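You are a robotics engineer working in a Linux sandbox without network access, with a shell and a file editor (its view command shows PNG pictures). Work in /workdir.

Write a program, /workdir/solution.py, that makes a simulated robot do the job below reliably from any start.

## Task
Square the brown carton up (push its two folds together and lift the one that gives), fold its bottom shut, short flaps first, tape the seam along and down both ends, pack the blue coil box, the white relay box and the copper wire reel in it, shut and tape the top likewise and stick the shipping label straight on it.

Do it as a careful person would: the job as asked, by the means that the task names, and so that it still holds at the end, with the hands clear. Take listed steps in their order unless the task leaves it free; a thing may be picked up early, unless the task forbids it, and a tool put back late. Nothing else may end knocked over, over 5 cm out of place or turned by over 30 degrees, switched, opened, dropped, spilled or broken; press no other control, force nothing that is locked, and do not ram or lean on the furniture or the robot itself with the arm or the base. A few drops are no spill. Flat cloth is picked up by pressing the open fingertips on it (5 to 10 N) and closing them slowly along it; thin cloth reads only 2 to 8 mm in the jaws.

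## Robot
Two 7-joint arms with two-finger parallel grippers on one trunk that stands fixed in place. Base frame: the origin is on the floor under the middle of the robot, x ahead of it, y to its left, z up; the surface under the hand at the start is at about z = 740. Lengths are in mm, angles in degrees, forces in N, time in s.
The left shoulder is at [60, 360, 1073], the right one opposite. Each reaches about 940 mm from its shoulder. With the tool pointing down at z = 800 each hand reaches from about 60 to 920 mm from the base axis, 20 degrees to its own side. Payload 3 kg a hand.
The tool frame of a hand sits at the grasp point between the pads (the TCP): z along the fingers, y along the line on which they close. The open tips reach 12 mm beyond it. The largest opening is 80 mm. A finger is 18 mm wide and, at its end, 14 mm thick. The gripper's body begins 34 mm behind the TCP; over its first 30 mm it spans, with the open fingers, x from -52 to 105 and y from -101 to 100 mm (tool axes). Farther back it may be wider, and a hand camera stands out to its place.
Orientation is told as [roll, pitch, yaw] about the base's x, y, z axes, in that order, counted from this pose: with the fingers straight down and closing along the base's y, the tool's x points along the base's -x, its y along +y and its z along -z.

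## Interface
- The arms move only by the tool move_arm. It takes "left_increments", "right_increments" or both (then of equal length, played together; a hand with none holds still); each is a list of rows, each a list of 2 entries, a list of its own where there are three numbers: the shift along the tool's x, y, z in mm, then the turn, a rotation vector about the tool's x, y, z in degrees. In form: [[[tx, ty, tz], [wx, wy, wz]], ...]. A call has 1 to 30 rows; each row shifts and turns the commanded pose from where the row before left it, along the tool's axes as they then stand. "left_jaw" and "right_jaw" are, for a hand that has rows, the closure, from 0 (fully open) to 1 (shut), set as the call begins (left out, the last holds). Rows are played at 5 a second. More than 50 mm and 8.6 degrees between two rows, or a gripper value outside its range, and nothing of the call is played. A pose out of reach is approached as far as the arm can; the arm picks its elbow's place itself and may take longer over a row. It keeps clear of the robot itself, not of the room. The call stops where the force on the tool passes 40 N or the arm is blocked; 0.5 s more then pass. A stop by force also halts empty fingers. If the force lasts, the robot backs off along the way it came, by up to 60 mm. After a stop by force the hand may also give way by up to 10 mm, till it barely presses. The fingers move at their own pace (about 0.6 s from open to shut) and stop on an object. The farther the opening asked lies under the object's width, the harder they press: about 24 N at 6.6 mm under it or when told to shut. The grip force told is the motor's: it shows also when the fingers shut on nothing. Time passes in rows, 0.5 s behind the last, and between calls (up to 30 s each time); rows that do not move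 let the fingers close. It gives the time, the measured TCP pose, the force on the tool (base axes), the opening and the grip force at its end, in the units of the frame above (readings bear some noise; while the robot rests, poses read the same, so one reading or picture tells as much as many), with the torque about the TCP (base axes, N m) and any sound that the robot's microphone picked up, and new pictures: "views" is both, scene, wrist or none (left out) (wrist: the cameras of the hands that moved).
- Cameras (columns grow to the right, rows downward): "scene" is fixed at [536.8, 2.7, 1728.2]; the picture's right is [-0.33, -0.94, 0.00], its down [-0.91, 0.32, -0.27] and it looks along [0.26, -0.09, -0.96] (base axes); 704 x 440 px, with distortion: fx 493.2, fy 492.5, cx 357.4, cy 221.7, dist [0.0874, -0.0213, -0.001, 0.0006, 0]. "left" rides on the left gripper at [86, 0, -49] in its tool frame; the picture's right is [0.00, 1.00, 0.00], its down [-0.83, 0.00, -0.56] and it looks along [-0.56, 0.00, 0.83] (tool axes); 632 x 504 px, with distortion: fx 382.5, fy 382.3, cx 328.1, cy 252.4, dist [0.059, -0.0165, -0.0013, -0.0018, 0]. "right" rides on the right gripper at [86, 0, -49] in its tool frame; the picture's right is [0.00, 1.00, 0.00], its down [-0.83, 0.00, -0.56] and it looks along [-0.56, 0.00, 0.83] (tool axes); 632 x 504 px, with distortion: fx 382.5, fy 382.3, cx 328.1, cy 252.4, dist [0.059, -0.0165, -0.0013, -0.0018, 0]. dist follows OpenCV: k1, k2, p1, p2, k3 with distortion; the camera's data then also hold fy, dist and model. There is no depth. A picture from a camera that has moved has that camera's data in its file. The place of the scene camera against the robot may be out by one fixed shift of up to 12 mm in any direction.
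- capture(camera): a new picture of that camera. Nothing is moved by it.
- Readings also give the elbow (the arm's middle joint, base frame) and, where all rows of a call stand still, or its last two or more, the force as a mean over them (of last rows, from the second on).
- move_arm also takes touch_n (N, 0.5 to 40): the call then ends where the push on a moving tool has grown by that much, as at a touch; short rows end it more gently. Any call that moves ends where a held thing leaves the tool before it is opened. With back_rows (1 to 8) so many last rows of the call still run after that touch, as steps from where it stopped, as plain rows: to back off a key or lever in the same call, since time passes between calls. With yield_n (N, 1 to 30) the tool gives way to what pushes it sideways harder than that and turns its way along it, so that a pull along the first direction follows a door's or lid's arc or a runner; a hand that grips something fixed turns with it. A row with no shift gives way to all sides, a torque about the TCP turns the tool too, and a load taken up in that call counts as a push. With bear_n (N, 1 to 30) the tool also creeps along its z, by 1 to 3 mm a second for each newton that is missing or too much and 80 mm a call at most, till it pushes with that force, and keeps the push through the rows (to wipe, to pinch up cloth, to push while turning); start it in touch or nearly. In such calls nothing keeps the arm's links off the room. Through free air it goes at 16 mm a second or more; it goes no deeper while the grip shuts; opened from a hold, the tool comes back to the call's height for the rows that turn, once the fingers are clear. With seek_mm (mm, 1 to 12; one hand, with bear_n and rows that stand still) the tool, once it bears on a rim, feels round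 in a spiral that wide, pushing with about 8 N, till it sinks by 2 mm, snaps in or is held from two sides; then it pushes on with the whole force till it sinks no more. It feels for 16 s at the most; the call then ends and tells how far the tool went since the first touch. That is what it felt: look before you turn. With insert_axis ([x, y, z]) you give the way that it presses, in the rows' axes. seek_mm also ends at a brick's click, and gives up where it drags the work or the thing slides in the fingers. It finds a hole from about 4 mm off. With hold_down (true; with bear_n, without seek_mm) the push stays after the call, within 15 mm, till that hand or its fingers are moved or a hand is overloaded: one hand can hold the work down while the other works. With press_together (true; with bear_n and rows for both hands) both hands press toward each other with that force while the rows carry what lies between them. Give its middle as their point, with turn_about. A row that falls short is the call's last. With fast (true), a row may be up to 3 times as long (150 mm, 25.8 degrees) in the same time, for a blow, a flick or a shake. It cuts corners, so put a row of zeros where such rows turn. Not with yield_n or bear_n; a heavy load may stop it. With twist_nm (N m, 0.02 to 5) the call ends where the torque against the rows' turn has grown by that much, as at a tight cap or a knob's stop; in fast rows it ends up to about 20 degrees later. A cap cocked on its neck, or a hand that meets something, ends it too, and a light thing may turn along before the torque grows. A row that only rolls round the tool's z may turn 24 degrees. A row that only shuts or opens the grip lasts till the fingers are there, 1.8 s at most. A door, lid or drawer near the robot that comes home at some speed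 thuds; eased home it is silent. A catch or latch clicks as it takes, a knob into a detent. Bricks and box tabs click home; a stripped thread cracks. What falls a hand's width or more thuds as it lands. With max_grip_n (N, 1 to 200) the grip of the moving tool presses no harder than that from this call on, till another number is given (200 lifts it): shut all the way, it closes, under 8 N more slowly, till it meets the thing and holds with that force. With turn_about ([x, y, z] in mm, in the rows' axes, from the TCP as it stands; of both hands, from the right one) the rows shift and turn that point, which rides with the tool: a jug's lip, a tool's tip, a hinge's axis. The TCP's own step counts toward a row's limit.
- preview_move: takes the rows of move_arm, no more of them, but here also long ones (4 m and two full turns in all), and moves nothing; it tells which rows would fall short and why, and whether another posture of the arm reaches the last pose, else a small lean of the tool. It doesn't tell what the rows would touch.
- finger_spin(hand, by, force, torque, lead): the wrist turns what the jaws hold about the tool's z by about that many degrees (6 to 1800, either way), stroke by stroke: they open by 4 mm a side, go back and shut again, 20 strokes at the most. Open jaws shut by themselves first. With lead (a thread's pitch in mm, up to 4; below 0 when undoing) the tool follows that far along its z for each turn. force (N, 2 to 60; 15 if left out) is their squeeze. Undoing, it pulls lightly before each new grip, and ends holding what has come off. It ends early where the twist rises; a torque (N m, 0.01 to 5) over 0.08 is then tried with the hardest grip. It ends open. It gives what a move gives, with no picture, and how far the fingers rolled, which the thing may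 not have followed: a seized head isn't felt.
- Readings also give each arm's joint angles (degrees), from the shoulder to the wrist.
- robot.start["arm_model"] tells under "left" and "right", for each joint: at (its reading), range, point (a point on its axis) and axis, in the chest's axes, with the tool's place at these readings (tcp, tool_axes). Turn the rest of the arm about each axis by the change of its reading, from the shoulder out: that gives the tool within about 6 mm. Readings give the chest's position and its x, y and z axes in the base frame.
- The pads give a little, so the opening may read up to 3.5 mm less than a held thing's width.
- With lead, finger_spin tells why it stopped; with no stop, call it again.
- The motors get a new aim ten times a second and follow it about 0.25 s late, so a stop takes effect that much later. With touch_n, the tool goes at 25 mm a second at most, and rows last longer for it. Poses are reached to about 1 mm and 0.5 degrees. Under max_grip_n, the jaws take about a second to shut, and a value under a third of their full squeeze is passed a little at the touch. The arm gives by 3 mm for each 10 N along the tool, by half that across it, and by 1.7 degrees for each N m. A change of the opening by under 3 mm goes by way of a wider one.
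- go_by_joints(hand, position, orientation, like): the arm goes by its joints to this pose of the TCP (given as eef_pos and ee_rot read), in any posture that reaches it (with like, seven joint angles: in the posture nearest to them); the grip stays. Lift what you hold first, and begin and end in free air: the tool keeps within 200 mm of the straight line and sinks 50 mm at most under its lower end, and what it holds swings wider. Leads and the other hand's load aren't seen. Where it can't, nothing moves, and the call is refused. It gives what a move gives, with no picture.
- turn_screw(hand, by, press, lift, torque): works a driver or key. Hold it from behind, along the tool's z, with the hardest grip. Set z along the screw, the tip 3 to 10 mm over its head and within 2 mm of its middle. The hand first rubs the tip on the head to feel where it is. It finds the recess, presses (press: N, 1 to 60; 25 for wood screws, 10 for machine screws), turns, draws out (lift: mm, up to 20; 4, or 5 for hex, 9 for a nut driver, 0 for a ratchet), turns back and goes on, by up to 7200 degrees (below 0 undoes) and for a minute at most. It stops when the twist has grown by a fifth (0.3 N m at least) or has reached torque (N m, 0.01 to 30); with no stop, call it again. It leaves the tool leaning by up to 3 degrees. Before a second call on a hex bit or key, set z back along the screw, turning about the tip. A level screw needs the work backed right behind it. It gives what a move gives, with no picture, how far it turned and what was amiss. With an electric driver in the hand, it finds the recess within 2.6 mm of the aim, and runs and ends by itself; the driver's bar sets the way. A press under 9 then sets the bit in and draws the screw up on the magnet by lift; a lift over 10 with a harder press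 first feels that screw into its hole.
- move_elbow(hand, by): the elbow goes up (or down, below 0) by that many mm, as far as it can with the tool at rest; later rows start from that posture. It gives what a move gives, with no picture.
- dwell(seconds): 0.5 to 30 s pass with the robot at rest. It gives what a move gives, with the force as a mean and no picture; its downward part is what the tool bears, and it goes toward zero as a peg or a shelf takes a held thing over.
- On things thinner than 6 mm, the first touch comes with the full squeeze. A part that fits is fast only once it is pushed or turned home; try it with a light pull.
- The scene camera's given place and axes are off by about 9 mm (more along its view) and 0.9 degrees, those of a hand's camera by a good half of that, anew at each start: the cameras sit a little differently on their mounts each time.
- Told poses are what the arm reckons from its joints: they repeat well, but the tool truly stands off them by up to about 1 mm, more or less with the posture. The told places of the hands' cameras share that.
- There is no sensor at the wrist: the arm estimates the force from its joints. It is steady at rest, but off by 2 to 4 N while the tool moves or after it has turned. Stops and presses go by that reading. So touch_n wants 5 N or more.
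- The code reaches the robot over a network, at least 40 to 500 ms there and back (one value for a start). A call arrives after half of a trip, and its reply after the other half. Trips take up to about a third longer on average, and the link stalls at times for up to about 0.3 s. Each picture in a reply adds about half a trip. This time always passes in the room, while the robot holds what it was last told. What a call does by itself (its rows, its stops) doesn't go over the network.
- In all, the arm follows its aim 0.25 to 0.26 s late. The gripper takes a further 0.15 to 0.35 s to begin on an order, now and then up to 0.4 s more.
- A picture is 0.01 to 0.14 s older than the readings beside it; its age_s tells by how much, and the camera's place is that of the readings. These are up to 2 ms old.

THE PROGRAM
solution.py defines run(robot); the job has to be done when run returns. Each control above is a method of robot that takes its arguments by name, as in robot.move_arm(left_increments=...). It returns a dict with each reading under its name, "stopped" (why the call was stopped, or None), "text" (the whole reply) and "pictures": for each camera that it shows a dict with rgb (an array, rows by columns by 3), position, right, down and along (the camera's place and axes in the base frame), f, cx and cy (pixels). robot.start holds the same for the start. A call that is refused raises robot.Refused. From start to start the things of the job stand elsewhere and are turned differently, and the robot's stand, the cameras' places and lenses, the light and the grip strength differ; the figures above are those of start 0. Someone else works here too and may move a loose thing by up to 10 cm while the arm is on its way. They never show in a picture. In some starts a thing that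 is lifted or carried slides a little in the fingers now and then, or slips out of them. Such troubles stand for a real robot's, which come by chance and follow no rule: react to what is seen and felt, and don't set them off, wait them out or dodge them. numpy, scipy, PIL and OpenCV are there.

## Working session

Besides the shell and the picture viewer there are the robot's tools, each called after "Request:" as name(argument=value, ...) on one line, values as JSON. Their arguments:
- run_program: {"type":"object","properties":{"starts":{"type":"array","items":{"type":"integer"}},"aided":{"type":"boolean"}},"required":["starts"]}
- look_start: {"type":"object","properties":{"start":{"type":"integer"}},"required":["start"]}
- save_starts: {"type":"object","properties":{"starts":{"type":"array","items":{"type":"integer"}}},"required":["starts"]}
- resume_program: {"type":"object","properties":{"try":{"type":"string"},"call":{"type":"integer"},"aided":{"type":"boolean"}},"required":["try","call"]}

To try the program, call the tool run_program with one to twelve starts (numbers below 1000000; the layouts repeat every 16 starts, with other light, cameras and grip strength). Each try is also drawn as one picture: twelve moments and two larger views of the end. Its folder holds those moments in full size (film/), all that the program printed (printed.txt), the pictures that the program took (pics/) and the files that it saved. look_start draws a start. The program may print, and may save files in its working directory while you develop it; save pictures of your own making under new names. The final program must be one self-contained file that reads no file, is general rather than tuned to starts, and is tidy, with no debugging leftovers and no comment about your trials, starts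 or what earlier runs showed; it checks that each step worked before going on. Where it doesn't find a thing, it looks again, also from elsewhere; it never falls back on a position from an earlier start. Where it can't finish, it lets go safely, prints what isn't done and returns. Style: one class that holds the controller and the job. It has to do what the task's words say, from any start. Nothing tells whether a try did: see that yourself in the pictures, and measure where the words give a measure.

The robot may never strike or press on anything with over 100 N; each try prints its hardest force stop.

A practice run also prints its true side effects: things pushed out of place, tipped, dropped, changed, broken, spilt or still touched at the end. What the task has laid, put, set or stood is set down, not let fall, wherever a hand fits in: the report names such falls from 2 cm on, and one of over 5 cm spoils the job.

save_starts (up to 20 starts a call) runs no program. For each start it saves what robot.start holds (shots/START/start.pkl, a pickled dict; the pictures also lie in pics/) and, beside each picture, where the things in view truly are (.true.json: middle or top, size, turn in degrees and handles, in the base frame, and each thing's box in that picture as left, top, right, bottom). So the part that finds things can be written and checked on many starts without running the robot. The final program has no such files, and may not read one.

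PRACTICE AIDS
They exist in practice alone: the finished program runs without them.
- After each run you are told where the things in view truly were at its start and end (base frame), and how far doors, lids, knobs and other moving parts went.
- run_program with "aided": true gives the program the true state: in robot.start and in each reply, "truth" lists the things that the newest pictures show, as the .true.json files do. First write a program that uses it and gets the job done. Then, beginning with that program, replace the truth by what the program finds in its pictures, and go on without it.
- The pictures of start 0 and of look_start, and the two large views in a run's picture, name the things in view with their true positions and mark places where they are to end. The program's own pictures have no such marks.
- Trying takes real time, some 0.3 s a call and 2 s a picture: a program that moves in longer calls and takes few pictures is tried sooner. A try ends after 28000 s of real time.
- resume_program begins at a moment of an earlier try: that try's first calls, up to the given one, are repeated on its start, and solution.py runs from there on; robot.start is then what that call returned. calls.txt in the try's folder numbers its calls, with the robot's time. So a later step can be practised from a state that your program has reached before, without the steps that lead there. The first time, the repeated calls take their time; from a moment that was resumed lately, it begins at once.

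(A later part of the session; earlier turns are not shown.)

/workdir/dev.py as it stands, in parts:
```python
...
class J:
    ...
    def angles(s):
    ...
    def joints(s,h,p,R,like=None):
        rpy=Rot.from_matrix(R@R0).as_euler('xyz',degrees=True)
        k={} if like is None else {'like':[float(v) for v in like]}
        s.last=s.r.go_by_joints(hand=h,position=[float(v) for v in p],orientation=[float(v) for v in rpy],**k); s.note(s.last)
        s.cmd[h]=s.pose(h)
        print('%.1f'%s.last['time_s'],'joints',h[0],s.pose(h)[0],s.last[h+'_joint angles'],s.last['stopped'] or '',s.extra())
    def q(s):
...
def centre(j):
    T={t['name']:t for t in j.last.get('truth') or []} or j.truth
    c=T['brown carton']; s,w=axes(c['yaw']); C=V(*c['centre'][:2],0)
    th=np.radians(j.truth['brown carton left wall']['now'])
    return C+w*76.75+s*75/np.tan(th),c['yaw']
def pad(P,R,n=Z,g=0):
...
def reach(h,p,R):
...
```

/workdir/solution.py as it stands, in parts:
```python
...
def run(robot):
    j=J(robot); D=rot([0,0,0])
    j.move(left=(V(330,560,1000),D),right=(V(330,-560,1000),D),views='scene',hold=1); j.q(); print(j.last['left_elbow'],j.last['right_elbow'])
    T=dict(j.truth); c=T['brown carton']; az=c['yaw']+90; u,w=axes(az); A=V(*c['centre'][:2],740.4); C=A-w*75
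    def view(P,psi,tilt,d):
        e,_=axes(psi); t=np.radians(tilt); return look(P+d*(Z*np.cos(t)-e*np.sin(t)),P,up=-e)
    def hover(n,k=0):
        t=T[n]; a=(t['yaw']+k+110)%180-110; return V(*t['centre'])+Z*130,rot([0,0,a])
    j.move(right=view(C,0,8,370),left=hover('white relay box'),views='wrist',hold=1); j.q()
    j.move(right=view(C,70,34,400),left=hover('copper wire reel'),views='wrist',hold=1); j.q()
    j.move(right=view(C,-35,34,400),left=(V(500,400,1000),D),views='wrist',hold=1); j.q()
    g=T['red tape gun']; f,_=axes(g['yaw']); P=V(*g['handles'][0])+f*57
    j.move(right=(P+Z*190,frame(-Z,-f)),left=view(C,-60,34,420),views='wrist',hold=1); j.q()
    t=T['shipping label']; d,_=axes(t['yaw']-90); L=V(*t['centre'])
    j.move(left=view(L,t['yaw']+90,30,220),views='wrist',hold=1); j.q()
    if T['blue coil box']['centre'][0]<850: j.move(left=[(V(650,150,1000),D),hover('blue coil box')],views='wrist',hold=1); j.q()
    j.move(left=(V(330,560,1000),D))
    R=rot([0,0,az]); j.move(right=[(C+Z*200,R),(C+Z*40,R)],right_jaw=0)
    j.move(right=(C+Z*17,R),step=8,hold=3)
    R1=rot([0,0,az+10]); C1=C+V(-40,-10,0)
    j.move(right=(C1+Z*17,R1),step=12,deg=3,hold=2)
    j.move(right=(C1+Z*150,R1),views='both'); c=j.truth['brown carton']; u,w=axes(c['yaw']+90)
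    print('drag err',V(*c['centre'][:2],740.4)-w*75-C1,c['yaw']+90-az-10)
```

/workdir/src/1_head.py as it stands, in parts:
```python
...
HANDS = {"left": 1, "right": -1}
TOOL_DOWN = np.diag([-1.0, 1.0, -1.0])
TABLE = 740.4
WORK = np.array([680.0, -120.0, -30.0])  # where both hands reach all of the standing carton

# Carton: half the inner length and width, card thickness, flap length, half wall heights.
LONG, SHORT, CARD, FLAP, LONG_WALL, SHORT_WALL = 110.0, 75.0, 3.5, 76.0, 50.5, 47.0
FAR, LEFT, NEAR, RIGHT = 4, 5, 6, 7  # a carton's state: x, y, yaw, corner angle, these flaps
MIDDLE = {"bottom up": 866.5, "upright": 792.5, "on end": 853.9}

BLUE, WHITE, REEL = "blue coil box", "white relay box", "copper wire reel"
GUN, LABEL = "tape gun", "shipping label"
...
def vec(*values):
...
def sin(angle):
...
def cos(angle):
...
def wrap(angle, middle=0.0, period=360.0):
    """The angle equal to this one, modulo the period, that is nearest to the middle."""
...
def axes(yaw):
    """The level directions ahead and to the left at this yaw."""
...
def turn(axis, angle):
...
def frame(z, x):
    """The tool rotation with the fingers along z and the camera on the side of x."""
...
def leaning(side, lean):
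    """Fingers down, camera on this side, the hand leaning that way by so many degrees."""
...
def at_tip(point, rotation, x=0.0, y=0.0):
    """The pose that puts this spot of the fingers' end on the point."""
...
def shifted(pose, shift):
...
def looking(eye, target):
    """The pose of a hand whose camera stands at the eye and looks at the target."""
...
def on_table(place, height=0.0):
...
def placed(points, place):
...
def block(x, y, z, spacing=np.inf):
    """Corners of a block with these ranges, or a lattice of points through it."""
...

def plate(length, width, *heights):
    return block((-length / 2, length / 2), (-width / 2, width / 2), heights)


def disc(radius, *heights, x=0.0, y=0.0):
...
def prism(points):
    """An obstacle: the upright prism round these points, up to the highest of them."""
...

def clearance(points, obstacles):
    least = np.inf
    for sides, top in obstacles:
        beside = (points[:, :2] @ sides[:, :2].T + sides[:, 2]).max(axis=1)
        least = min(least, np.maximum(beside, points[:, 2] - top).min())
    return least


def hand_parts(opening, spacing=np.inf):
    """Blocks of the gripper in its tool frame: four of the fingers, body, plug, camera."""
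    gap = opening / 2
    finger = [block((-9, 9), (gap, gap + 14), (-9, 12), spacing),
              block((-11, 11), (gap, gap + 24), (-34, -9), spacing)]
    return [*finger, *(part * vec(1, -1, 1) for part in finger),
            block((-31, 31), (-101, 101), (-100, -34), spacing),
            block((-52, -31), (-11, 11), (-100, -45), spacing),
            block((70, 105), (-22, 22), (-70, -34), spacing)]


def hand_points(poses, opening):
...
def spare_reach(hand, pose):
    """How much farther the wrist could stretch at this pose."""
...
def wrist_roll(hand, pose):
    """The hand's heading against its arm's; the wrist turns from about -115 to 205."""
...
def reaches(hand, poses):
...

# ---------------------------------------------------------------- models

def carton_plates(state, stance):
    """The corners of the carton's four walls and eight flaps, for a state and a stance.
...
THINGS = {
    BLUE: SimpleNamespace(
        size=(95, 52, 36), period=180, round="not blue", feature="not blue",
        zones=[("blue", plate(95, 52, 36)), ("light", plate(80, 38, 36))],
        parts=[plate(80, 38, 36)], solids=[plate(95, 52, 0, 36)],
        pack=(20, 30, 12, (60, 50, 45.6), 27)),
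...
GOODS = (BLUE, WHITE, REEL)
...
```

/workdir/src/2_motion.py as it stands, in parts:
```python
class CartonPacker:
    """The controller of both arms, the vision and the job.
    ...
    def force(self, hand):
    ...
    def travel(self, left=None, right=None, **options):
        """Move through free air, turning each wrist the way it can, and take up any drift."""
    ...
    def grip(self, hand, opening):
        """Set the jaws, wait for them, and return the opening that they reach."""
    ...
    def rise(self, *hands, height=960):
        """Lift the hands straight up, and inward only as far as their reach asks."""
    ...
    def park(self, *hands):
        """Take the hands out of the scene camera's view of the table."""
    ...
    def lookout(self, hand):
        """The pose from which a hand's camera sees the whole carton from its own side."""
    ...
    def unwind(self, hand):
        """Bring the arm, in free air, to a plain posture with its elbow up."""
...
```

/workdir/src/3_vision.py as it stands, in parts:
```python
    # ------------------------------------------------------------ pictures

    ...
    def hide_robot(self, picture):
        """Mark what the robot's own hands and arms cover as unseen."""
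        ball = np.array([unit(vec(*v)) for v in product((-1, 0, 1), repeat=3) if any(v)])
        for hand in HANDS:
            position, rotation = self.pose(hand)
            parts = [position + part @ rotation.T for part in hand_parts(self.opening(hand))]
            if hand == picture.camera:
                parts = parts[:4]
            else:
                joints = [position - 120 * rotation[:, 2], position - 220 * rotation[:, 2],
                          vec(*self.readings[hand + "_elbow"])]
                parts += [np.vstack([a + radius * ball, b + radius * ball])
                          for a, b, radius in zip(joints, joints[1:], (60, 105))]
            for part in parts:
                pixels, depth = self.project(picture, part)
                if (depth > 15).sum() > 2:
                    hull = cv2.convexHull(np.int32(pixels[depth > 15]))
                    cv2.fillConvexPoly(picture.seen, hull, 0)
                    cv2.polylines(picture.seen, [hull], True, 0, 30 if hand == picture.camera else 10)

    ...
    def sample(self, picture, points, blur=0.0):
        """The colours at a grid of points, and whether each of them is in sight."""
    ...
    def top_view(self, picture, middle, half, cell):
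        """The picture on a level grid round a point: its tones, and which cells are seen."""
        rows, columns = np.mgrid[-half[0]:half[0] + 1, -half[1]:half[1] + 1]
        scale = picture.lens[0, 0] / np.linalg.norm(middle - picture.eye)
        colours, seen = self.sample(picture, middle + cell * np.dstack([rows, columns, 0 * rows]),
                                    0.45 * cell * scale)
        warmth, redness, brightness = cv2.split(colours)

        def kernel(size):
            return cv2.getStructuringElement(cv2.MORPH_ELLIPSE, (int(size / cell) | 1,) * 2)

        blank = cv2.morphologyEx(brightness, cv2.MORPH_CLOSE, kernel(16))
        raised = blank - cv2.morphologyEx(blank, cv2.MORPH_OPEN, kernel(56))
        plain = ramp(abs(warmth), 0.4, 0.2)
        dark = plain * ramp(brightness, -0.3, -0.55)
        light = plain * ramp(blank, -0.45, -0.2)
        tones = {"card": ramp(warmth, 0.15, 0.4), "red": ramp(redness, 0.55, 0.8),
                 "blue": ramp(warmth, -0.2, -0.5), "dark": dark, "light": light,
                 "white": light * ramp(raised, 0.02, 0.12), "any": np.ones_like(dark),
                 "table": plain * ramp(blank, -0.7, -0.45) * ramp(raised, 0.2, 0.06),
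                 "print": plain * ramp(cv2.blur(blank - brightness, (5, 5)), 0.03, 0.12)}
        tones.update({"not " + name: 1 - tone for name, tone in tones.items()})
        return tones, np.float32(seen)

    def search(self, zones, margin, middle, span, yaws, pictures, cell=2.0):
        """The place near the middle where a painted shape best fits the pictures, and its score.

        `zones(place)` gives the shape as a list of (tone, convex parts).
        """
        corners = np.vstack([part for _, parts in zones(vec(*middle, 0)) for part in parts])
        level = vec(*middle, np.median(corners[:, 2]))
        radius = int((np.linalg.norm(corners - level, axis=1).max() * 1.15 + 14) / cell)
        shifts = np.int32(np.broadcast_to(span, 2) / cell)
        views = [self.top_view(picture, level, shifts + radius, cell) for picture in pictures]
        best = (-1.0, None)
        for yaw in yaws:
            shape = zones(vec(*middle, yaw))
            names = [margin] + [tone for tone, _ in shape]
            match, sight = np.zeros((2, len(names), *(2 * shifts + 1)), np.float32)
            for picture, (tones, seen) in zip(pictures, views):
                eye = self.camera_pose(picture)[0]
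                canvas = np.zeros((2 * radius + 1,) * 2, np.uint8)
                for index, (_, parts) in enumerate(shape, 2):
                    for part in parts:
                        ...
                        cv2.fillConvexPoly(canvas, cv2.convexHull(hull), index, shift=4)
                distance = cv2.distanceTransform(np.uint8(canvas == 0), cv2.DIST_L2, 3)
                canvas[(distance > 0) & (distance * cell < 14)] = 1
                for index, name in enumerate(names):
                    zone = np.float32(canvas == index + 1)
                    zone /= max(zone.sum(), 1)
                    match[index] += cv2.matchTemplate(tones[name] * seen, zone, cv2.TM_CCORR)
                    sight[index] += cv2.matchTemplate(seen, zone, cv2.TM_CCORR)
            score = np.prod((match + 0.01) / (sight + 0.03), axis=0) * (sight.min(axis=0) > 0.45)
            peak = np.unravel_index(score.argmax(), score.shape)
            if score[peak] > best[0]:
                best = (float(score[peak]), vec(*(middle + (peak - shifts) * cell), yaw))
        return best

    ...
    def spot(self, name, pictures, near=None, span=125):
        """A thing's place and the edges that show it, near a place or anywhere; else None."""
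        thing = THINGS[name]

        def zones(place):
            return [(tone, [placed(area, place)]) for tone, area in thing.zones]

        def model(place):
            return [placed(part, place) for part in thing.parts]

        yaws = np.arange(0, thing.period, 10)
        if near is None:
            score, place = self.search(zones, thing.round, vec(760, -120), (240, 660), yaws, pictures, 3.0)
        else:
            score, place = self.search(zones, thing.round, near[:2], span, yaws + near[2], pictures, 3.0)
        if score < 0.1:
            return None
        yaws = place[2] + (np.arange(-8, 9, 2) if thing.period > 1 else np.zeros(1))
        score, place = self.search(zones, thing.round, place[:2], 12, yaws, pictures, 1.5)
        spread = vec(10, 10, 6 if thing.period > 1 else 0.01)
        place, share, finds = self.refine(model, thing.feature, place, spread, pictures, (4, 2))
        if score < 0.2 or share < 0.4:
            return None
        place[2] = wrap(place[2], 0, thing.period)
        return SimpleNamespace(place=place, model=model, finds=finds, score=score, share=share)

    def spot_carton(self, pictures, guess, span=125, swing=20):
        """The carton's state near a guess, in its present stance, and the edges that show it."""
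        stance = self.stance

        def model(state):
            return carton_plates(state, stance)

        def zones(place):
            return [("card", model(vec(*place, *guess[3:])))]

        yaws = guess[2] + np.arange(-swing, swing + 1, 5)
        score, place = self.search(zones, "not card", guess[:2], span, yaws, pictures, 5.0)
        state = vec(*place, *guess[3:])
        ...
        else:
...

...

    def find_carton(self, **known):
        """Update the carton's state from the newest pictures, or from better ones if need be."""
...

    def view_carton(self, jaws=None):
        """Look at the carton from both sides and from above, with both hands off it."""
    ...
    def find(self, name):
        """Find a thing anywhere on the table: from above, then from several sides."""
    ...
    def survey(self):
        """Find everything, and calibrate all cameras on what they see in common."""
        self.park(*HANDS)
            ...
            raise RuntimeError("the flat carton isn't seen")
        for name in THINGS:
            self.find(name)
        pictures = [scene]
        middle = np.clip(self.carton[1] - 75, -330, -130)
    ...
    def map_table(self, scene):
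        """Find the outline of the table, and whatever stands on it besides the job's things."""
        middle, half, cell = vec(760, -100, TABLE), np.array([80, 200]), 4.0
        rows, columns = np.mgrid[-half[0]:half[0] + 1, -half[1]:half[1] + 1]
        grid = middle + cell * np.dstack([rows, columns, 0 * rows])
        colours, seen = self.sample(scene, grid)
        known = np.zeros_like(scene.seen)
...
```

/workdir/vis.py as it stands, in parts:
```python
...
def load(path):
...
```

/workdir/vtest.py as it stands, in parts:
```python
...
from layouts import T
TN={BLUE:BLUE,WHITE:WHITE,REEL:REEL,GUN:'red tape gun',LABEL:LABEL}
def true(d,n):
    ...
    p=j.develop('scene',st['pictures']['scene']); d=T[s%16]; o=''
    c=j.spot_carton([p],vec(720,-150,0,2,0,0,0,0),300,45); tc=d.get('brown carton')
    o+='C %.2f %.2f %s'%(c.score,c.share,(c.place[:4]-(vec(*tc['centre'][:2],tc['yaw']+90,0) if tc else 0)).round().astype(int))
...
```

```bash
cd /workdir; python3 - <<'E'
import re
p='src/1_head.py'; s=open(p).read()
s=s.replace('''def clearance(points, obstacles):
    least = np.inf
    for sides, top in obstacles:
        beside = (points[:, :2] @ sides[:, :2].T + sides[:, 2]).max(axis=1)
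        least = min(least, np.maximum(beside, points[:, 2] - top).min())
    return least
''','''def distances(points, obstacles):
    least = np.full(points.shape[:-1], np.inf)
    for sides, top in obstacles:
        beside = (points[..., :2] @ sides[:, :2].T + sides[:, 2]).max(axis=-1)
        least = np.minimum(least, np.maximum(beside, points[..., 2] - top))
    return least


def clearance(points, obstacles):
    return distances(points, obstacles).min()
''')
s=s.replace('''four of the fingers, body, plug, camera."""''','''four of the fingers, body, plug, camera, wrist."""''')
s=s.replace('''            block((70, 105), (-22, 22), (-70, -34), spacing)]''','''            block((70, 105), (-22, 22), (-70, -34), spacing),
            block((-45, 45), (-45, 45), (-240, -100), 2 * spacing)]''')
s=s.replace('''# ---------------------------------------------------------------- models
''','''# ---------------------------------------------------------------- poses at the carton

def at_left_fold(site, lean, out, up):
    """The left fingers as a stop at the left fold of the lying carton."""
    w = axes(site[2])[1]
    return at_tip(on_table(site, up) + w * (LONG + out), leaning(w, lean), x=-9)


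def at_right_fold(site, angle, press, up=0.0):
    """The right fingers pushing at the right fold, as it rises about the lower wall's edge."""
    w = axes(site[2])[1]
    out = LONG + 2 * SHORT * cos(angle) + CARD * sin(angle) - press
    return at_tip(on_table(site, 2 * SHORT * sin(angle) - 5 + up) - w * out, leaning(w, 0), x=9)


def astride_fold(site, angle, press, aside=0.0):
    """The right jaws, 50 mm open, astride the risen fold and pressing it toward its hinge."""
    u, w = axes(site[2])
    lean = np.interp(angle, [90, 150], [15, 0])
    drop = 50 * sin(lean)
    if angle < 90 - lean:
        aside += drop * sin(lean) / cos(lean) - CARD * sin(angle)
    else:
        aside += ((drop - CARD) * cos(angle) - CARD) / sin(angle)
    fold = on_table(site, 6.6 - drop) - w * LONG + (Z * sin(angle) - w * cos(angle)) * (2 * SHORT - press)
    return at_tip(fold + w * aside, frame(w * sin(lean) - Z * cos(lean), -u), y=-25)


def squeezing(point, yaw, half, pitch):
    """Both hands' fingertips on two opposite walls, this far to either side of the point."""
    s, w = axes(yaw)
    down = s * sin(pitch) - Z * cos(pitch)
    return [at_tip(point + side * w * half, frame(down * cos(42) - side * w * sin(42), side * w), x=-9)
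            for side in HANDS.values()]


def tumbling(tumble, start, end, progress, lift, press):
    """Both hands' poses part of the way through a turn of the carton between them."""
    place, angle = start + (end - start) * progress, tumble.angle * progress
    s, w = axes(place[2])
    middle = on_table(place, tumble.heights[0] * cos(angle) + tumble.heights[1] * abs(sin(angle)) + lift)
    point = middle + turn(w, angle) @ (s * tumble.grip[0] + Z * tumble.grip[1])
    return squeezing(point, place[2], tumble.half - press, tumble.pitch - angle)


# Turns of the carton between both hands: the angle, the heights of its middle before and after,
# half its width, the grip's place (ahead, up) from its middle, and the hands' pitch at first.
STAND_UP = SimpleNamespace(angle=90, heights=(78.5, 126.1), half=113.5, grip=(-15, 36.5), pitch=50)
SWIVEL = SimpleNamespace(angle=0, heights=(126.1, 0), half=78.5, grip=(-20, 15), pitch=25)
ONTO_END = SimpleNamespace(angle=-90, heights=(126.1, 113.5), half=78.5, grip=(0, 16), pitch=-40)
ONTO_BOTTOM = SimpleNamespace(angle=-90, heights=(113.5, 52.1), half=78.5, grip=(16, 50), pitch=-52)


def outside_flap(hinge, out, angle, radius, lean, gap=0.0):
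    """Fingers on the outer face of a flap; while it hangs outward, their side rides its edge."""
    along, face = Z * cos(angle) - out * sin(angle), out * cos(angle) + Z * sin(angle)
    rotation = leaning(out, lean)
    if angle < -lean:
        edge = hinge + along * FLAP + face * CARD
        return at_tip(edge + rotation[:, 2] * (FLAP - radius) + out * (gap + 2), rotation, x=-9)
    return at_tip(hinge + along * radius + face * (CARD + gap), rotation,
                  x=9 if face @ rotation[:, 0] < 0 else -9)


def inside_flap(hinge, out, angle, radius, lean, gap=0.0):
    """Fingertips on the inner face of a flap."""
    along, face = Z * cos(angle) - out * sin(angle), out * cos(angle) + Z * sin(angle)
    return at_tip(hinge + along * radius - face * gap, leaning(out, lean), x=9)


def rolling(top, yaw, along, height, slope, pitch, press):
    """The right hand's pose that presses the gun's roller on a point of the seam's line.

    The surface there faces `slope` degrees from up toward +s; the gun points `pitch` degrees
    down. `press` is about the force, by which the arm and the gun in the jaws give way.
    """
    s, w = axes(yaw)
    normal = s * sin(slope) + Z * cos(slope)
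    ahead, back = s * cos(pitch) - Z * sin(pitch), s * sin(pitch) + Z * cos(pitch)
    roller = top + s * along + Z * height + 12 * normal - press * (0.4 * normal + back * (back @ normal))
    return roller - 178 * ahead + 36 * back, frame(w, -ahead)


# ---------------------------------------------------------------- models
''')
open(p,'w').write(s)
p='src/3_vision.py'; s=open(p).read()
s=s.replace("def search(self, zones, margin, middle, span, yaws, pictures, cell=2.0):","def search(self, zones, margin, middle, span, yaws, pictures, cell, taken=()):")
s=s.replace('''as a list of (tone, convex parts).
''','''as a list of (tone, convex parts). It can't stand
        within the obstacles that are `taken`.
''')
s=s.replace('''        best = (-1.0, None)
''','''        free = distances(level_grid(vec(*middle, TABLE), shifts, cell), taken) > 12
        best = (-1.0, None)
''')
s=s.replace("(sight.min(axis=0) > 0.45)","(sight.min(axis=0) > 0.45) * free")
s=s.replace('''        rows, columns = np.mgrid[-half[0]:half[0] + 1, -half[1]:half[1] + 1]
        scale''','''        scale''')
s=s.replace('''self.sample(picture, middle + cell * np.dstack([rows, columns, 0 * rows]),
                                    0.45 * cell * scale)''','''self.sample(picture, level_grid(middle, half, cell), 0.45 * cell * scale)''')
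s=s.replace('''        middle, half, cell = vec(760, -100, TABLE), np.array([80, 200]), 4.0
        rows, columns = np.mgrid[-half[0]:half[0] + 1, -half[1]:half[1] + 1]
        grid = middle + cell * np.dstack([rows, columns, 0 * rows])
''','''        grid = level_grid(vec(760, -100, TABLE), (80, 200), 4.0)
''')
s=s.replace('''            score, place = self.search(zones, thing.round, vec(760, -120), (240, 660), yaws, pictures, 3.0)''','''            score, place = self.search(zones, thing.round, vec(760, -120), (220, 660), yaws, pictures, 3.0,
                                       self.solids(*(other for other in self.places if other != name)))''')
s=s.replace('''        for name in THINGS:
            self.find(name)
''','''        self.carton[3] = flat[3]
        for name in (LABEL, GUN, *GOODS):
            self.find(name)
''')
s=s.replace("def find_carton(self, **known):","def find_carton(self):")
open(p,'w').write(s)
p='src/1_head.py'; s=open(p).read()
s=s.replace('''def plate(length''','''def level_grid(middle, half, cell):
    rows, columns = np.mgrid[-half[0]:half[0] + 1, -half[1]:half[1] + 1]
    return middle + cell * np.dstack([rows, columns, 0 * rows])


def plate(length''')
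open(p,'w').write(s)
E
cat > src/4_plan.py <<'E'
    # ------------------------------------------------------------ planning

    def solids(self, *names):
        return [prism(placed(solid, self.places[name])) for name in names for solid in THINGS[name].solids]

    def obstacles(self, *but):
        """All that stands on the table, except the carton and the things named."""
        return self.clutter + self.solids(*(name for name in self.places if name not in but))

    def carton_solid(self, state=None, stance=None):
        state = self.carton if state is None else state
        return prism(carton_plates(state, stance or self.stance).reshape(-1, 3))

    def tumble_room(self, tumble, start, end):
        """The points that the hands sweep in a turn of the carton, and their spare reach."""
        pairs = [tumbling(tumble, start, end, progress, 0, press)
                 for progress, press in ((0, -18), (0.5, 0), (1, -18))]
        spare = min(spare_reach(hand, pose) for pair in pairs for hand, pose in zip(HANDS, pair))
        return hand_points([pose for pair in pairs for pose in pair], 44), spare

    def opening_room(self, site):
        """The points that carton and hands sweep from here until it stands, and the spare reach."""
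        flat = block((-128, 128), (-262, 112), (0,), 20)
        overfolded = block((-128, 128), (0,), (0, 106), 20) @ np.array([X, Y, Y + Z]) + 112 * Y
        left = [at_left_fold(site, 0, 12, 1), at_left_fold(site, 24, 20, 8)]
        right = [at_right_fold(site, 0, -12, 6), astride_fold(site, 133, 0)]
        hands, spare = self.tumble_room(STAND_UP, site, STANDING)
        points = [placed(flat, self.carton[:3] + (site - self.carton[:3]) * k) for k in (0.25, 0.5, 0.75, 1)]
        points += [placed(overfolded, site), hand_points(left + right, 56), hands]
        return np.vstack(points), min(spare, *(spare_reach("left", pose) for pose in left),
                                      *(spare_reach("right", pose) for pose in right))

    def working_room(self):
        """The points that carton and hands sweep low over the table once it stands."""
        footprints = [placed(disc(radius, 0), place) for radius in (50, 100, 145) for place in (WORK, STANDING)]
        return np.vstack([*footprints, self.tumble_room(ONTO_END, FLIPPING, FLIPPING)[0],
                          self.tumble_room(ONTO_BOTTOM, FLIPPING, FLIPPING)[0]])

    def choose_site(self):
        """Where to open the carton: in reach, clear of what stays, and with few goods in the way."""
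        fixed, goods = self.obstacles(*GOODS), [self.solids(name) for name in GOODS]

        def cost(site):
            points, spare = self.opening_room(site)
            return (30 * max(0, 20 - clearance(points[points[:, 2] < TABLE + 60], fixed))
                    + 30 * max(0, 20 - spare) + 60 * sum(clearance(points, good) < 15 for good in goods)
                    + abs(site - vec(680, -150, 5)) @ vec(0.8, 0.2, 2))

        return min((vec(*site) for site in product((640, 660, 680, 700), range(-220, 1, 20), (0, 8, 16))), key=cost)

    def grasp_pose(self, name, place, grasp):
        ahead = axes(wrap(place[2], grasp.heading, THINGS[name].period))[0]
        height = THINGS[name].size[2] - grasp.depth
        return at_tip(on_table(place, height) + ahead * grasp.shift, leaning(-ahead, grasp.lean))

    def grasp_room(self, name, place, grasp, obstacles):
        """The room that a hand has on its way to a grasp; negative if it can't get there."""
        pose = self.grasp_pose(name, place, grasp)
        poses = [pose, shifted(pose, -50 * pose[1][:, 2]), shifted(pose, -HOVER * pose[1][:, 2]),
                 shifted(pose, 60 * Z)]
        if not reaches(grasp.hand, poses):
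            return -1.0
        return clearance(hand_points(poses, grasp.opening), obstacles)

    def grasps(self, name, place, ways, obstacles):
        """The possible grasps of these ways (hand, lean, shift, depth), the best first."""
        headings = range(0, 360, 30) if name == REEL else (place[2], place[2] + 180)
        options = [SimpleNamespace(hand=hand, lean=lean, shift=shift, depth=depth, heading=heading,
                                   opening=THINGS[name].size[1] + 22)
                   for (hand, lean, shift, depth), heading in product(ways, headings)]
        rated = []
        for grasp in options:
            room = self.grasp_room(name, place, grasp, obstacles)
            roll = wrist_roll(grasp.hand, self.grasp_pose(name, place, grasp))
            if room > 4:
                rated.append((min(room, 15) - abs(grasp.lean) / 3 - abs(roll - 60) / 30
                              - 10 * (grasp.hand == "right"), grasp))
        return [grasp for _, grasp in sorted(rated, key=lambda pair: -pair[0])]

    def packing_grasps(self, name, place, places=None):
        """The grasps by which a good can be packed, once those before it are gone."""
        open_carton = (self.carton_solid() if self.stance == "upright"
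                       else self.carton_solid(vec(*WORK, 90, -62, -62, -62, -62), "upright"))
        obstacles = self.obstacles(*GOODS[:GOODS.index(name) + 1]) + [open_carton]
        return self.grasps(name, place, [("left", *THINGS[name].pack[:3])], obstacles)

    def plan_shift(self, name, keep_free):
        """A grasp and a free place from which a good can be packed later, or None."""
        start, thing = self.places[name], THINGS[name]
        obstacles = self.obstacles(name) + [self.carton_solid()]
        ways = [(hand, lean, 0, 14) for hand in HANDS for lean in (0, -15, -28)]
        grasps = self.grasps(name, start, ways, obstacles)
        low, high = self.table
        rim = block(*((-size / 2, size / 2) for size in thing.size[:2]), (0,), 15)
        spots = [vec(x, y, yaw) for x, y, yaw in product(
            np.arange(low[0] + 45, 860, 15), np.arange(0, high[1] - 40, 15), range(0, thing.period, 30))]
        spots.sort(key=lambda spot: np.linalg.norm(spot[:2] - (660, 260))
                   + abs(wrap(spot[2] - start[2], 0, thing.period)) / 3)
        for margin, grasp in product((35, 18), grasps[:3]):
            for spot in spots:
                footprint = placed(rim, spot)
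                if ((footprint[:, :2] < low + 12).any() or (footprint[:, :2] > high - 12).any()
                        or clearance(footprint, obstacles) < margin
                        or clearance(keep_free, [prism(placed(thing.solids[0], spot))]) < 20):
                    continue
                turns = range(0, 360, 30) if name == REEL else (spot[2], spot[2] + 180)
                for heading in sorted(turns, key=lambda heading: abs(wrap(heading - grasp.heading))):
                    setting = SimpleNamespace(**{**vars(grasp), "heading": heading})
                    if self.grasp_room(name, spot, setting, obstacles) > 10:
                        if self.packing_grasps(name, spot):
                            return grasp, spot, setting
                        break
        return None

E
cat > src/5_job.py <<'E'
    # ------------------------------------------------------------ handling loose things

    def look_again(self, name, hand):
        """Update a thing's place from the hand's newest picture; it must still be about there."""
        before = self.places[name]
        sight = self.spot(name, [self.pictures[hand]], before, 40)
        if sight is None:
            self.rise(hand, height=1000)
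            self.find(name)
            raise RuntimeError(f"the {name} isn't where it was")
        self.places[name] = sight.place
        if (np.linalg.norm(sight.place[:2] - before[:2]) > 15
                or abs(wrap(sight.place[2] - before[2], 0, THINGS[name].period)) > 10):
            raise RuntimeError(f"the {name} has moved")

    def pick(self, name, hand, pose_at, opening, width):
        """Go to a thing, looking at it on the way, and grip it; `pose_at(place)` is the grasp."""
        pose = pose_at(self.places[name])
        hover = shifted(pose, -HOVER * pose[1][:, 2])
        self.travel(**{hand: [shifted(hover, 70 * Z), hover]}, jaws={hand: opening}, views="wrist")
        self.look_again(name, hand)
        pose = pose_at(self.places[name])
        self.move(**{hand: shifted(pose, -45 * pose[1][:, 2])}, step=25, views="wrist")
        self.look_again(name, hand)
        pose = pose_at(self.places[name])
        if self.move(**{hand: pose}, step=10, touch=12):
            raise RuntimeError(f"the fingers met something above the {name}")
        if abs(self.grip(hand, 0) - width + 1) > 5:
            self.grip(hand, opening)
            raise RuntimeError(f"the {name} isn't well in the jaws")
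        self.held[hand] = SimpleNamespace(name=name, pose=pose, opening=opening, width=width)

    def set_down(self, hand, pose, lift):
        """Carry what the hand holds to a pose, lower it till it stands, and let go."""
        held = self.held[hand]
        above = shifted(pose, lift * Z)
        self.rise(hand, height=above[0][2])
        self.travel(**{hand: [above, shifted(pose, 25 * Z)]}, step=30, degrees=7)
        self.move(**{hand: pose}, step=6, touch=8)
        self.grip(hand, held.opening)
        del self.held[hand]
        self.move(**{hand: shifted(self.aim[hand], -HOVER * pose[1][:, 2])}, views="wrist")

    def shift_good(self, name, grasp, spot, setting):
        """Move a good to another place on the table."""
        hand, thing = grasp.hand, THINGS[name]
        other = "left" if hand == "right" else "right"
        if abs(self.aim[other][0][1]) < 500:
            self.park(other)
        self.pick(name, hand, lambda place: self.grasp_pose(name, place, grasp), grasp.opening, thing.size[1])
        start, end = self.aim[hand], self.grasp_pose(name, spot, setting)
        way = np.vstack([disc(120, 0) * k + start[0] + (end[0] - start[0]) * share
                         for k in (0.3, 0.65, 1) for share in np.linspace(0, 1, 12)])
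        obstacles = self.obstacles(name) + [self.carton_solid()]
        lift = next((lift for lift in (45, 60, 100) if clearance(way + (lift - 30) * Z, obstacles) > 8), 200)
        self.set_down(hand, end, lift)
        self.places[name] = spot
        self.look_again(name, hand)
        self.rise(hand)

    def let_go(self):
        """Put back what the hands still hold, and take them up and off everything."""
        for hand in HANDS:
            try:
                held = self.held.get(hand)
                if held and self.opening(hand) > held.width / 2 and held.name != LABEL:
                    self.set_down(hand, held.pose, 180)
                elif held:
                    del self.held[hand]
                elif self.opening(hand) < 10:
                    self.grip(hand, 40)
                self.rise(hand, height=max(1000, self.aim[hand][0][2] + 20))
            except RuntimeError as trouble:
                print(f"Taking the {hand} hand away: {trouble}")

    # ------------------------------------------------------------ erecting the carton

    def make_room(self):
        """Choose where to open the carton, and move the goods that are in the way."""
        self.site = self.choose_site()
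        keep_free = np.vstack([self.opening_room(self.site)[0], self.working_room()])
        keep_free = keep_free[keep_free[:, 2] < TABLE + 65]
        for _ in range(6):
            in_the_way = [name for name in GOODS if clearance(keep_free, self.solids(name)) < 12]
            awkward = [name for name in GOODS if not self.packing_grasps(name, self.places[name])]
            names = sorted({*in_the_way, *awkward}, key=lambda name: self.places[name][1])
            plans = ((name, self.plan_shift(name, keep_free)) for name in names)
            name, plan = next(((name, plan) for name, plan in plans if plan), (None, None))
            if plan is None:
                break
            self.shift_good(name, *plan)
        if in_the_way:
            raise RuntimeError("there is no room for " + " and ".join(in_the_way))

    def drag(self, start, end, height):
        """Slide the carton along the table under the right hand's open fingertips."""
        def pose(place, up):
            return at_tip(on_table(place, height + up), leaning(-axes(place[2])[0], 0))

        self.travel(right=[pose(start, 150), pose(start, 25)], jaws={"right": 80})
        self.move(right=pose(start, -7), step=8, rest=1)
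        self.move(right=pose(end, -7), step=12, degrees=3, rest=1)
        self.move(right=pose(end, 150))

    def square_up(self):
        """Open the flat carton and fold it beyond square, so that it springs back to square."""
        for _ in range(6):
            state = self.view_carton()
            if state[3] > 70:
                return
            if state[3] > 18:
                self.overfold(state[:3], state[3])
            elif (abs(state[:3] - self.site) > (12, 12, 4)).any():
                middles = [place - vec(*axes(place[2])[1][:2], 0) * SHORT for place in (state[:3], self.site)]
                self.drag(*middles, 11.6)
            else:
                self.pop_open(state[:3])
        raise RuntimeError("the carton doesn't stay square")

    def pop_open(self, site):
        """Push the two folds together and lift the right one, which gives."""
        self.travel([at_left_fold(site, 0, 12, 120), at_left_fold(site, 0, 12, 25)],
                    [at_right_fold(site, 0, -12, 125), at_right_fold(site, 0, -12, 30)],
                    jaws={"left": 56, "right": 56})
        self.move(at_left_fold(site, 0, 10, 1.2), at_right_fold(site, 0, -10, 6.2), step=10)
        self.move(at_left_fold(site, 0, -11, 1.2), at_right_fold(site, 0, 11, 6.2), step=5, rest=2)
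        self.move(right=at_right_fold(site, 0, 11, 31), step=6, rest=2)
        self.move(at_left_fold(site, 0, -4, 1.2), at_right_fold(site, 20, 6), step=6, rest=1)
        self.move(right=[at_right_fold(site, angle, 4) for angle in range(25, 46, 5)], step=10, rest=1)
        self.move(left=at_left_fold(site, 22, -2, 7.6), step=10)
        self.move(right=[at_right_fold(site, angle, 2) for angle in (50, 55, 60)], step=10, rest=4)
        self.move(right=[at_right_fold(site, 45, -1), at_right_fold(site, 30, -6),
                         at_right_fold(site, 22, -20)], step=12)
        self.move([at_left_fold(site, 22, 15, 14), at_left_fold(site, 10, 30, 180)],
                  [at_right_fold(site, 22, -22, 10), at_right_fold(site, 22, -22, 130)])

    def overfold(self, site, angle):
        """Lead the risen fold over to the other side, as far as the creases go, and back."""
        beside = astride_fold(site, angle, -10, -10)
        self.travel([at_left_fold(site, 12, 20, 130), at_left_fold(site, 12, 14, 25)],
                    [shifted(beside, 80 * Z), shifted(beside, 25 * Z)], jaws={"left": 56, "right": 50})
        self.move(at_left_fold(site, 12, 12, 3.6), astride_fold(site, angle, -3, -8), step=12)
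        self.move(at_left_fold(site, 12, 1.5, 3.6), astride_fold(site, angle, 2, 2), step=5)
        self.move(at_left_fold(site, 24, 2.5, 7.6),
                  [astride_fold(site, a, 3, 2) for a in np.linspace(angle, 72, 8)[1:]], step=10)
        self.move(right=[astride_fold(site, a, 6, 1) for a in (77, 82)], step=10, rest=1)
        self.move(left=[at_left_fold(site, 24, 20, 14), at_left_fold(site, 24, 70, 150),
                        at_left_fold(site, 0, 220, 250)])
        self.move(right=[astride_fold(site, a, 6) for a in np.linspace(87, 133, 11)], step=10, rest=10)
        self.move(right=[astride_fold(site, a, 0) for a in range(125, 74, -10)], step=15, rest=1)
        self.move(right=shifted(self.aim["right"], 100 * Z - 30 * axes(site[2])[1]))

    def tumble(self, tumble, start, end, stance, state):
        """Squeeze the carton between both hands, turn it, and see that it is as meant."""
        def both(*pairs):
            return {hand: list(poses) for hand, poses in zip(HANDS, zip(*pairs))}

        def at(progress, lift, press):
            return tumbling(tumble, start, end, progress, lift, press)

        self.travel(**both(at(0, 110, -40), at(0, 0, -18)), jaws={"left": 44, "right": 44})
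        try:
            self.move(**both(at(0, 0, 5)), step=6, rest=2)
            if (self.force("left") - self.force("right")) @ axes(start[2])[1] < 8:
                raise RuntimeError("the carton isn't between the hands")
            self.move(**both(*(at(k, 11, 5) for k in np.linspace(0, 1, 10))), step=15, degrees=5)
            self.move(**both(at(1, -1, 5)), step=4, rest=1)
        finally:
            w = axes(end[2])[1]
            self.move(*(shifted(self.aim[hand], 23 * side * w) for hand, side in HANDS.items()), step=10)
        self.move(**both(at(1, 130, -45)))
        before = self.stance, self.carton
        self.stance, self.carton = stance, state
        try:
            self.view_carton()
        except RuntimeError:
            self.stance, self.carton = before
            raise

    def stand_up(self):
        """Stand the squared carton on its top flaps."""
        state = self.find_carton() if len(self.pictures) == 3 else self.view_carton()
        start = state[:3] - vec(*axes(state[2])[1][:2], 0) * 112 * cos(state[3]) / sin(state[3])
        self.tumble(STAND_UP, start, STANDING, "bottom up", vec(*STANDING[:2], STANDING[2] - 90, 88, 0, 0, 0, 0))

    def turn_over(self):
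        """Turn the carton end over end, in two quarter turns, onto its taped bottom."""
        state = self.view_carton()
        if self.stance == "bottom up" and (abs(state[:3] - FLIPPING) > (15, 15, 5)).any():
            self.tumble(SWIVEL, state[:3], FLIPPING, "bottom up", vec(*FLIPPING, *state[3:]))
        if self.stance == "bottom up":
            end = FLIPPING - 15 * X
            self.tumble(ONTO_END, self.carton[:3], end, "on end", vec(*end, 90, 0, 0, 0, 0))
        end = FLIPPING + 20 * X
        self.tumble(ONTO_BOTTOM, self.carton[:3], end, "upright", vec(*end, 90, 0, 0, 0, 0))

    # ------------------------------------------------------------ flaps

    def hinges(self):
        """The middle of each upper flap's hinge, with the direction outward from it."""
        s, w = axes(self.carton[2])
        middle = vec(*self.carton[:2], MIDDLE[self.stance])
        return {FAR: (middle + s * LONG + Z * SHORT_WALL, s), NEAR: (middle - s * LONG + Z * SHORT_WALL, -s),
                LEFT: (middle + w * SHORT + Z * LONG_WALL, w), RIGHT: (middle - w * SHORT + Z * LONG_WALL, -w)}

    def align(self):
        """Lead the standing carton by its right flap to the working place."""
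        for _ in range(3):
            start = (self.find_carton() if len(self.pictures) == 3 else self.view_carton()).copy()
            if (abs(start[:3] - WORK) < (14, 14, 4)).all():
                return
            angle = np.clip(start[RIGHT], -40, 30)

            def pose(progress, up):
                place = start[:3] + (WORK - start[:3]) * progress
                s, w = axes(place[2])
                along = Z * cos(angle) + w * sin(angle)
                hinge = vec(*place[:2], MIDDLE[self.stance] + LONG_WALL + up) - w * (SHORT + CARD / 2)
                return hinge + 58 * along, frame(-along, -s)

            self.travel(right=[pose(0, 90), pose(0, 0)], jaws={"right": 56})
            if self.grip("right", 0) < 0.5:
                raise RuntimeError("the flap isn't in the jaws")
            self.move(right=[pose(k, 1) for k in np.linspace(0.2, 1, 5)], step=15, degrees=5)
            self.grip("right", 40)
            self.move(right=pose(1, 90))
            self.carton[:3] = WORK
        raise RuntimeError("the carton doesn't stay at the working place")

    def splay(self, left_flap, right_flap):
        """Bend two opposite flaps outward till they stay out of the way."""
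        first_lean, last_lean = (20, 5) if left_flap == LEFT else (8, 0)
        for _ in range(3):
            state = self.find_carton() if len(self.pictures) == 3 else self.view_carton()
            if max(state[left_flap], state[right_flap]) < -45:
                return
            hinges = self.hinges()
            start = min(40, max(0, state[left_flap], state[right_flap]))

            def both(*steps):
                return {hand: [inside_flap(*hinges[flap], angle, radius,
                                           np.interp(angle, [-60, 0], [last_lean, first_lean]), gap)
                               for angle, radius, gap in steps]
                        for hand, flap in zip(HANDS, (left_flap, right_flap))}

            self.travel(**both((0, 135, 12 + start), (start, 58, 12)), jaws={"left": 56, "right": 56})
            self.move(**both(*((angle, 58, 0) for angle in np.linspace(start, -110, 12))), step=15, rest=2)
            self.move(**both((-70, 65, 5), (-40, 75, 10), (-25, 140, 10)), step=20)
            self.carton[[left_flap, right_flap]] = -60
        raise RuntimeError("the flaps don't stay spread")

    def open_out(self):
        self.align()
        self.splay(LEFT, RIGHT)
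        if self.stance == "upright":
            self.splay(NEAR, FAR)

    def fold_short_flaps(self):
        """Fold both short flaps well in at once; they spring back only part of the way."""
        hinges, first = self.hinges(), np.minimum(self.carton[[NEAR, FAR]], 60)

        def both(angles, gap=0.0, up=0.0):
            near, far = angles
            lean = np.interp(far, [-60, 0, 80], [-8, 0, 18])
            radii = np.interp(angles, [20, 80], [58, 40])
            return (shifted(outside_flap(*hinges[NEAR], near, radii[0], 28, gap * 1.8), up * Z),
                    shifted(outside_flap(*hinges[FAR], far, radii[1], lean, gap), up * Z))

        def paths(*pairs):
            return [list(poses) for poses in zip(*pairs)]

        self.travel(*paths(both(first, 12, 110), both(first, 12)), jaws={"left": 56, "right": 56})
        steps = np.linspace(first, (130, 130), int((130 - first.min()) / 10) + 1)
        self.move(*paths(*(both(angles, -2 * (angles.min() < 0)) for angles in steps)), step=12, rest=5)
        self.move(*paths(both((100, 100)), both((70, 70), 8), both((70, 70), 20, 70)), step=15)
        self.carton[[NEAR, FAR]] = 65

    def astride_seam(self, angle, gap=0.0, up=0.0):
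        """The left hand at the left flap's near end; once that is shut, on both long flaps."""
        hinge, w = self.hinges()[LEFT]
        s = axes(self.carton[2])[0]
        if angle < 0:
            point = hinge + w * (CARD * cos(angle) - FLAP * sin(angle) - 2) + Z * (FLAP * cos(angle) - 18)
        else:
            point = hinge + w * (CARD * cos(angle) - 58 * sin(angle)) + Z * (58 * cos(angle) + CARD * sin(angle))
        return at_tip(point + w * (gap - 22) - s * 85 + Z * up, leaning(-s, 45), x=9)

    def shut(self):
        """Fold the short flaps, then the long ones, and leave the left hand holding them down."""
        self.open_out()
        self.unwind("left")
        self.fold_short_flaps()
        self.travel(right=self.lookout("right"), views="both")
        state = self.find_carton()
        if min(state[NEAR], state[FAR]) < 35:
            raise RuntimeError("a short flap hasn't stayed folded")
        s, w = axes(state[2])
        hinge, out = self.hinges()[RIGHT]
        hold = at_tip(hinge + w * (SHORT + 40), frame(0.1 * s - 0.05 * w - Z, w))
        self.move(left=[shifted(hold, 85 * Z), shifted(hold, 50 * Z)], jaws={"left": 80})
        self.move(left=shifted(hold, -20 * Z), step=12)

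        def right(angle, gap=0.0):
            return outside_flap(hinge + 20 * s, out, angle, 58 if angle < 50 else 50, 42, gap)

        first = state[RIGHT]
        self.travel(right=[shifted(right(first, 24), 70 * Z), right(first, 24)], jaws={"right": 40})
        self.move(right=[right(angle, -2) for angle in np.linspace(first, 45, 8)], step=15)
        self.move(right=[right(angle) for angle in (55, 65, 75, 85, 92, 96)], step=10, rest=2)
        if self.force("right")[2] < 5:
            raise RuntimeError("the right flap isn't under the fingers")
        self.move(left=[shifted(hold, 15 * Z), shifted(hold, 70 * Z + 20 * w),
                        shifted(hold, 100 * Z + 60 * w - 60 * s)], views="both")
        self.carton[[NEAR, FAR, RIGHT]] = 90
        first = self.find_carton()[LEFT]
        self.travel(left=[self.astride_seam(first, 18, 70), self.astride_seam(first, 18)], jaws={"left": 44})
        self.move(left=[self.astride_seam(angle) for angle in np.linspace(first, 45, 8)], step=15)
        self.move(left=[*(self.astride_seam(angle) for angle in (55, 65, 75, 85, 92, 98)),
                        self.astride_seam(98, 0, -5)], step=10, rest=2)
        self.move(right=[shifted(self.aim["right"], 50 * Z - 30 * w), self.lookout("right")], views="both")
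        self.carton[LEFT] = 90
        if self.find_carton()[4:].min() < 70:
            raise RuntimeError("the flaps aren't shut")

    # ------------------------------------------------------------ taping

    def top(self):
        """The middle of the shut carton's upper face."""
        return vec(*self.carton[:2], MIDDLE[self.stance] + LONG_WALL + CARD / 2)

    def take_gun(self):
        def grasp(place):
            return on_table(place, 28.6), leaning(-axes(place[2])[0], 0)

        self.travel(right=(vec(560, -500, 1050), TOOL_DOWN))
        self.unwind("right")
        self.pick(GUN, "right", grasp, 60, 22.5)

    def roll_tape(self):
        """Run the gun up the far end, along the seam and down the near end, and cut the tape."""
        top, yaw, end = self.top(), self.carton[2], LONG + CARD
        s, w = axes(yaw)

        def at(*point):
            return rolling(top, yaw, *point)

        def roll(*points):
            self.move(right=[at(*point) for point in points], step=8, degrees=4, rest=3)

        self.move(right=[shifted(self.aim["right"], 200 * Z), shifted(at(138, 20, 90, 80, 0), -150 * w),
                         at(138, 20, 90, 88, 0)], step=30, degrees=6, views="wrist")
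        self.call("move_elbow", hand="right", by=150)
        self.move(right=at(126, -44, 90, 88, 0), step=20)
        roll((end, -44, 90, 88, 9))
        roll((end, -3, 90, 88, 9))
        roll(*((end, 0, slope, 76 + slope / 9, 8) for slope in (70, 45, 20, 0)),
             (105, 0, 0, 75, 9), (60, 0, 0, 68, 9), (0, 0, 0, 65, 9))
        pin = outside_flap(top - CARD * Z + SHORT * w - 20 * s, w, 90, 22, 42)
        self.move(left=[shifted(self.aim["left"], 37 * Z - 10 * s),
                        shifted(self.aim["left"], 52 * Z + 110 * w - 20 * s), shifted(pin, 40 * Z)],
                  jaws={"left": 40})
        self.move(left=shifted(pin, -7 * Z), step=10)
        roll((-50, 0, 0, 55, 9), (-105, 0, 0, 46, 9))
        roll(*((-end, 0, -slope, 45 - slope / 18, 7) for slope in (0, 20, 40, 60, 75, 90)))
        roll((-end, -8, -90, 38, 12), (-end, -18, -90, 36, 19), (-end, -38, -90, 36, 19))
        for pitch in (40, 44, 48, 52):
            roll((-end, -38, -90, pitch, 16))
            if "snap" in self.heard:
                break
        self.move(right=[at(-135, -45, -90, pitch, 0), at(-170, -40, -90, pitch, 0),
                         shifted(at(-168, 100, -90, 48, 0), -60 * w)], step=20)
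        self.move(left=[shifted(pin, 50 * Z + 30 * w), self.lookout("left")])

    def tape_seen(self):
        """Look at both ends and the top; returns the pictures."""
        top, (s, w) = self.top(), axes(self.carton[2])
        self.travel(looking(top - 230 * s + 90 * Z, top - 113 * s - 40 * Z),
                    looking(top + 220 * s - 90 * w + 90 * Z, top + 113 * s - 40 * Z), views="both")
        self.rise(*HANDS, height=1050)
        return True

    def seal(self):
        """Shut the flaps on top and tape them."""
        self.shut()
        self.take_gun()
        self.roll_tape()
        self.set_down("right", self.held["right"].pose, 230)
        self.look_again(GUN, "right")
        self.view_carton()
        if not self.tape_seen():
            raise RuntimeError("the tape doesn't cover the seam and both ends")

    # ------------------------------------------------------------ packing and labelling

    def pack(self, name):
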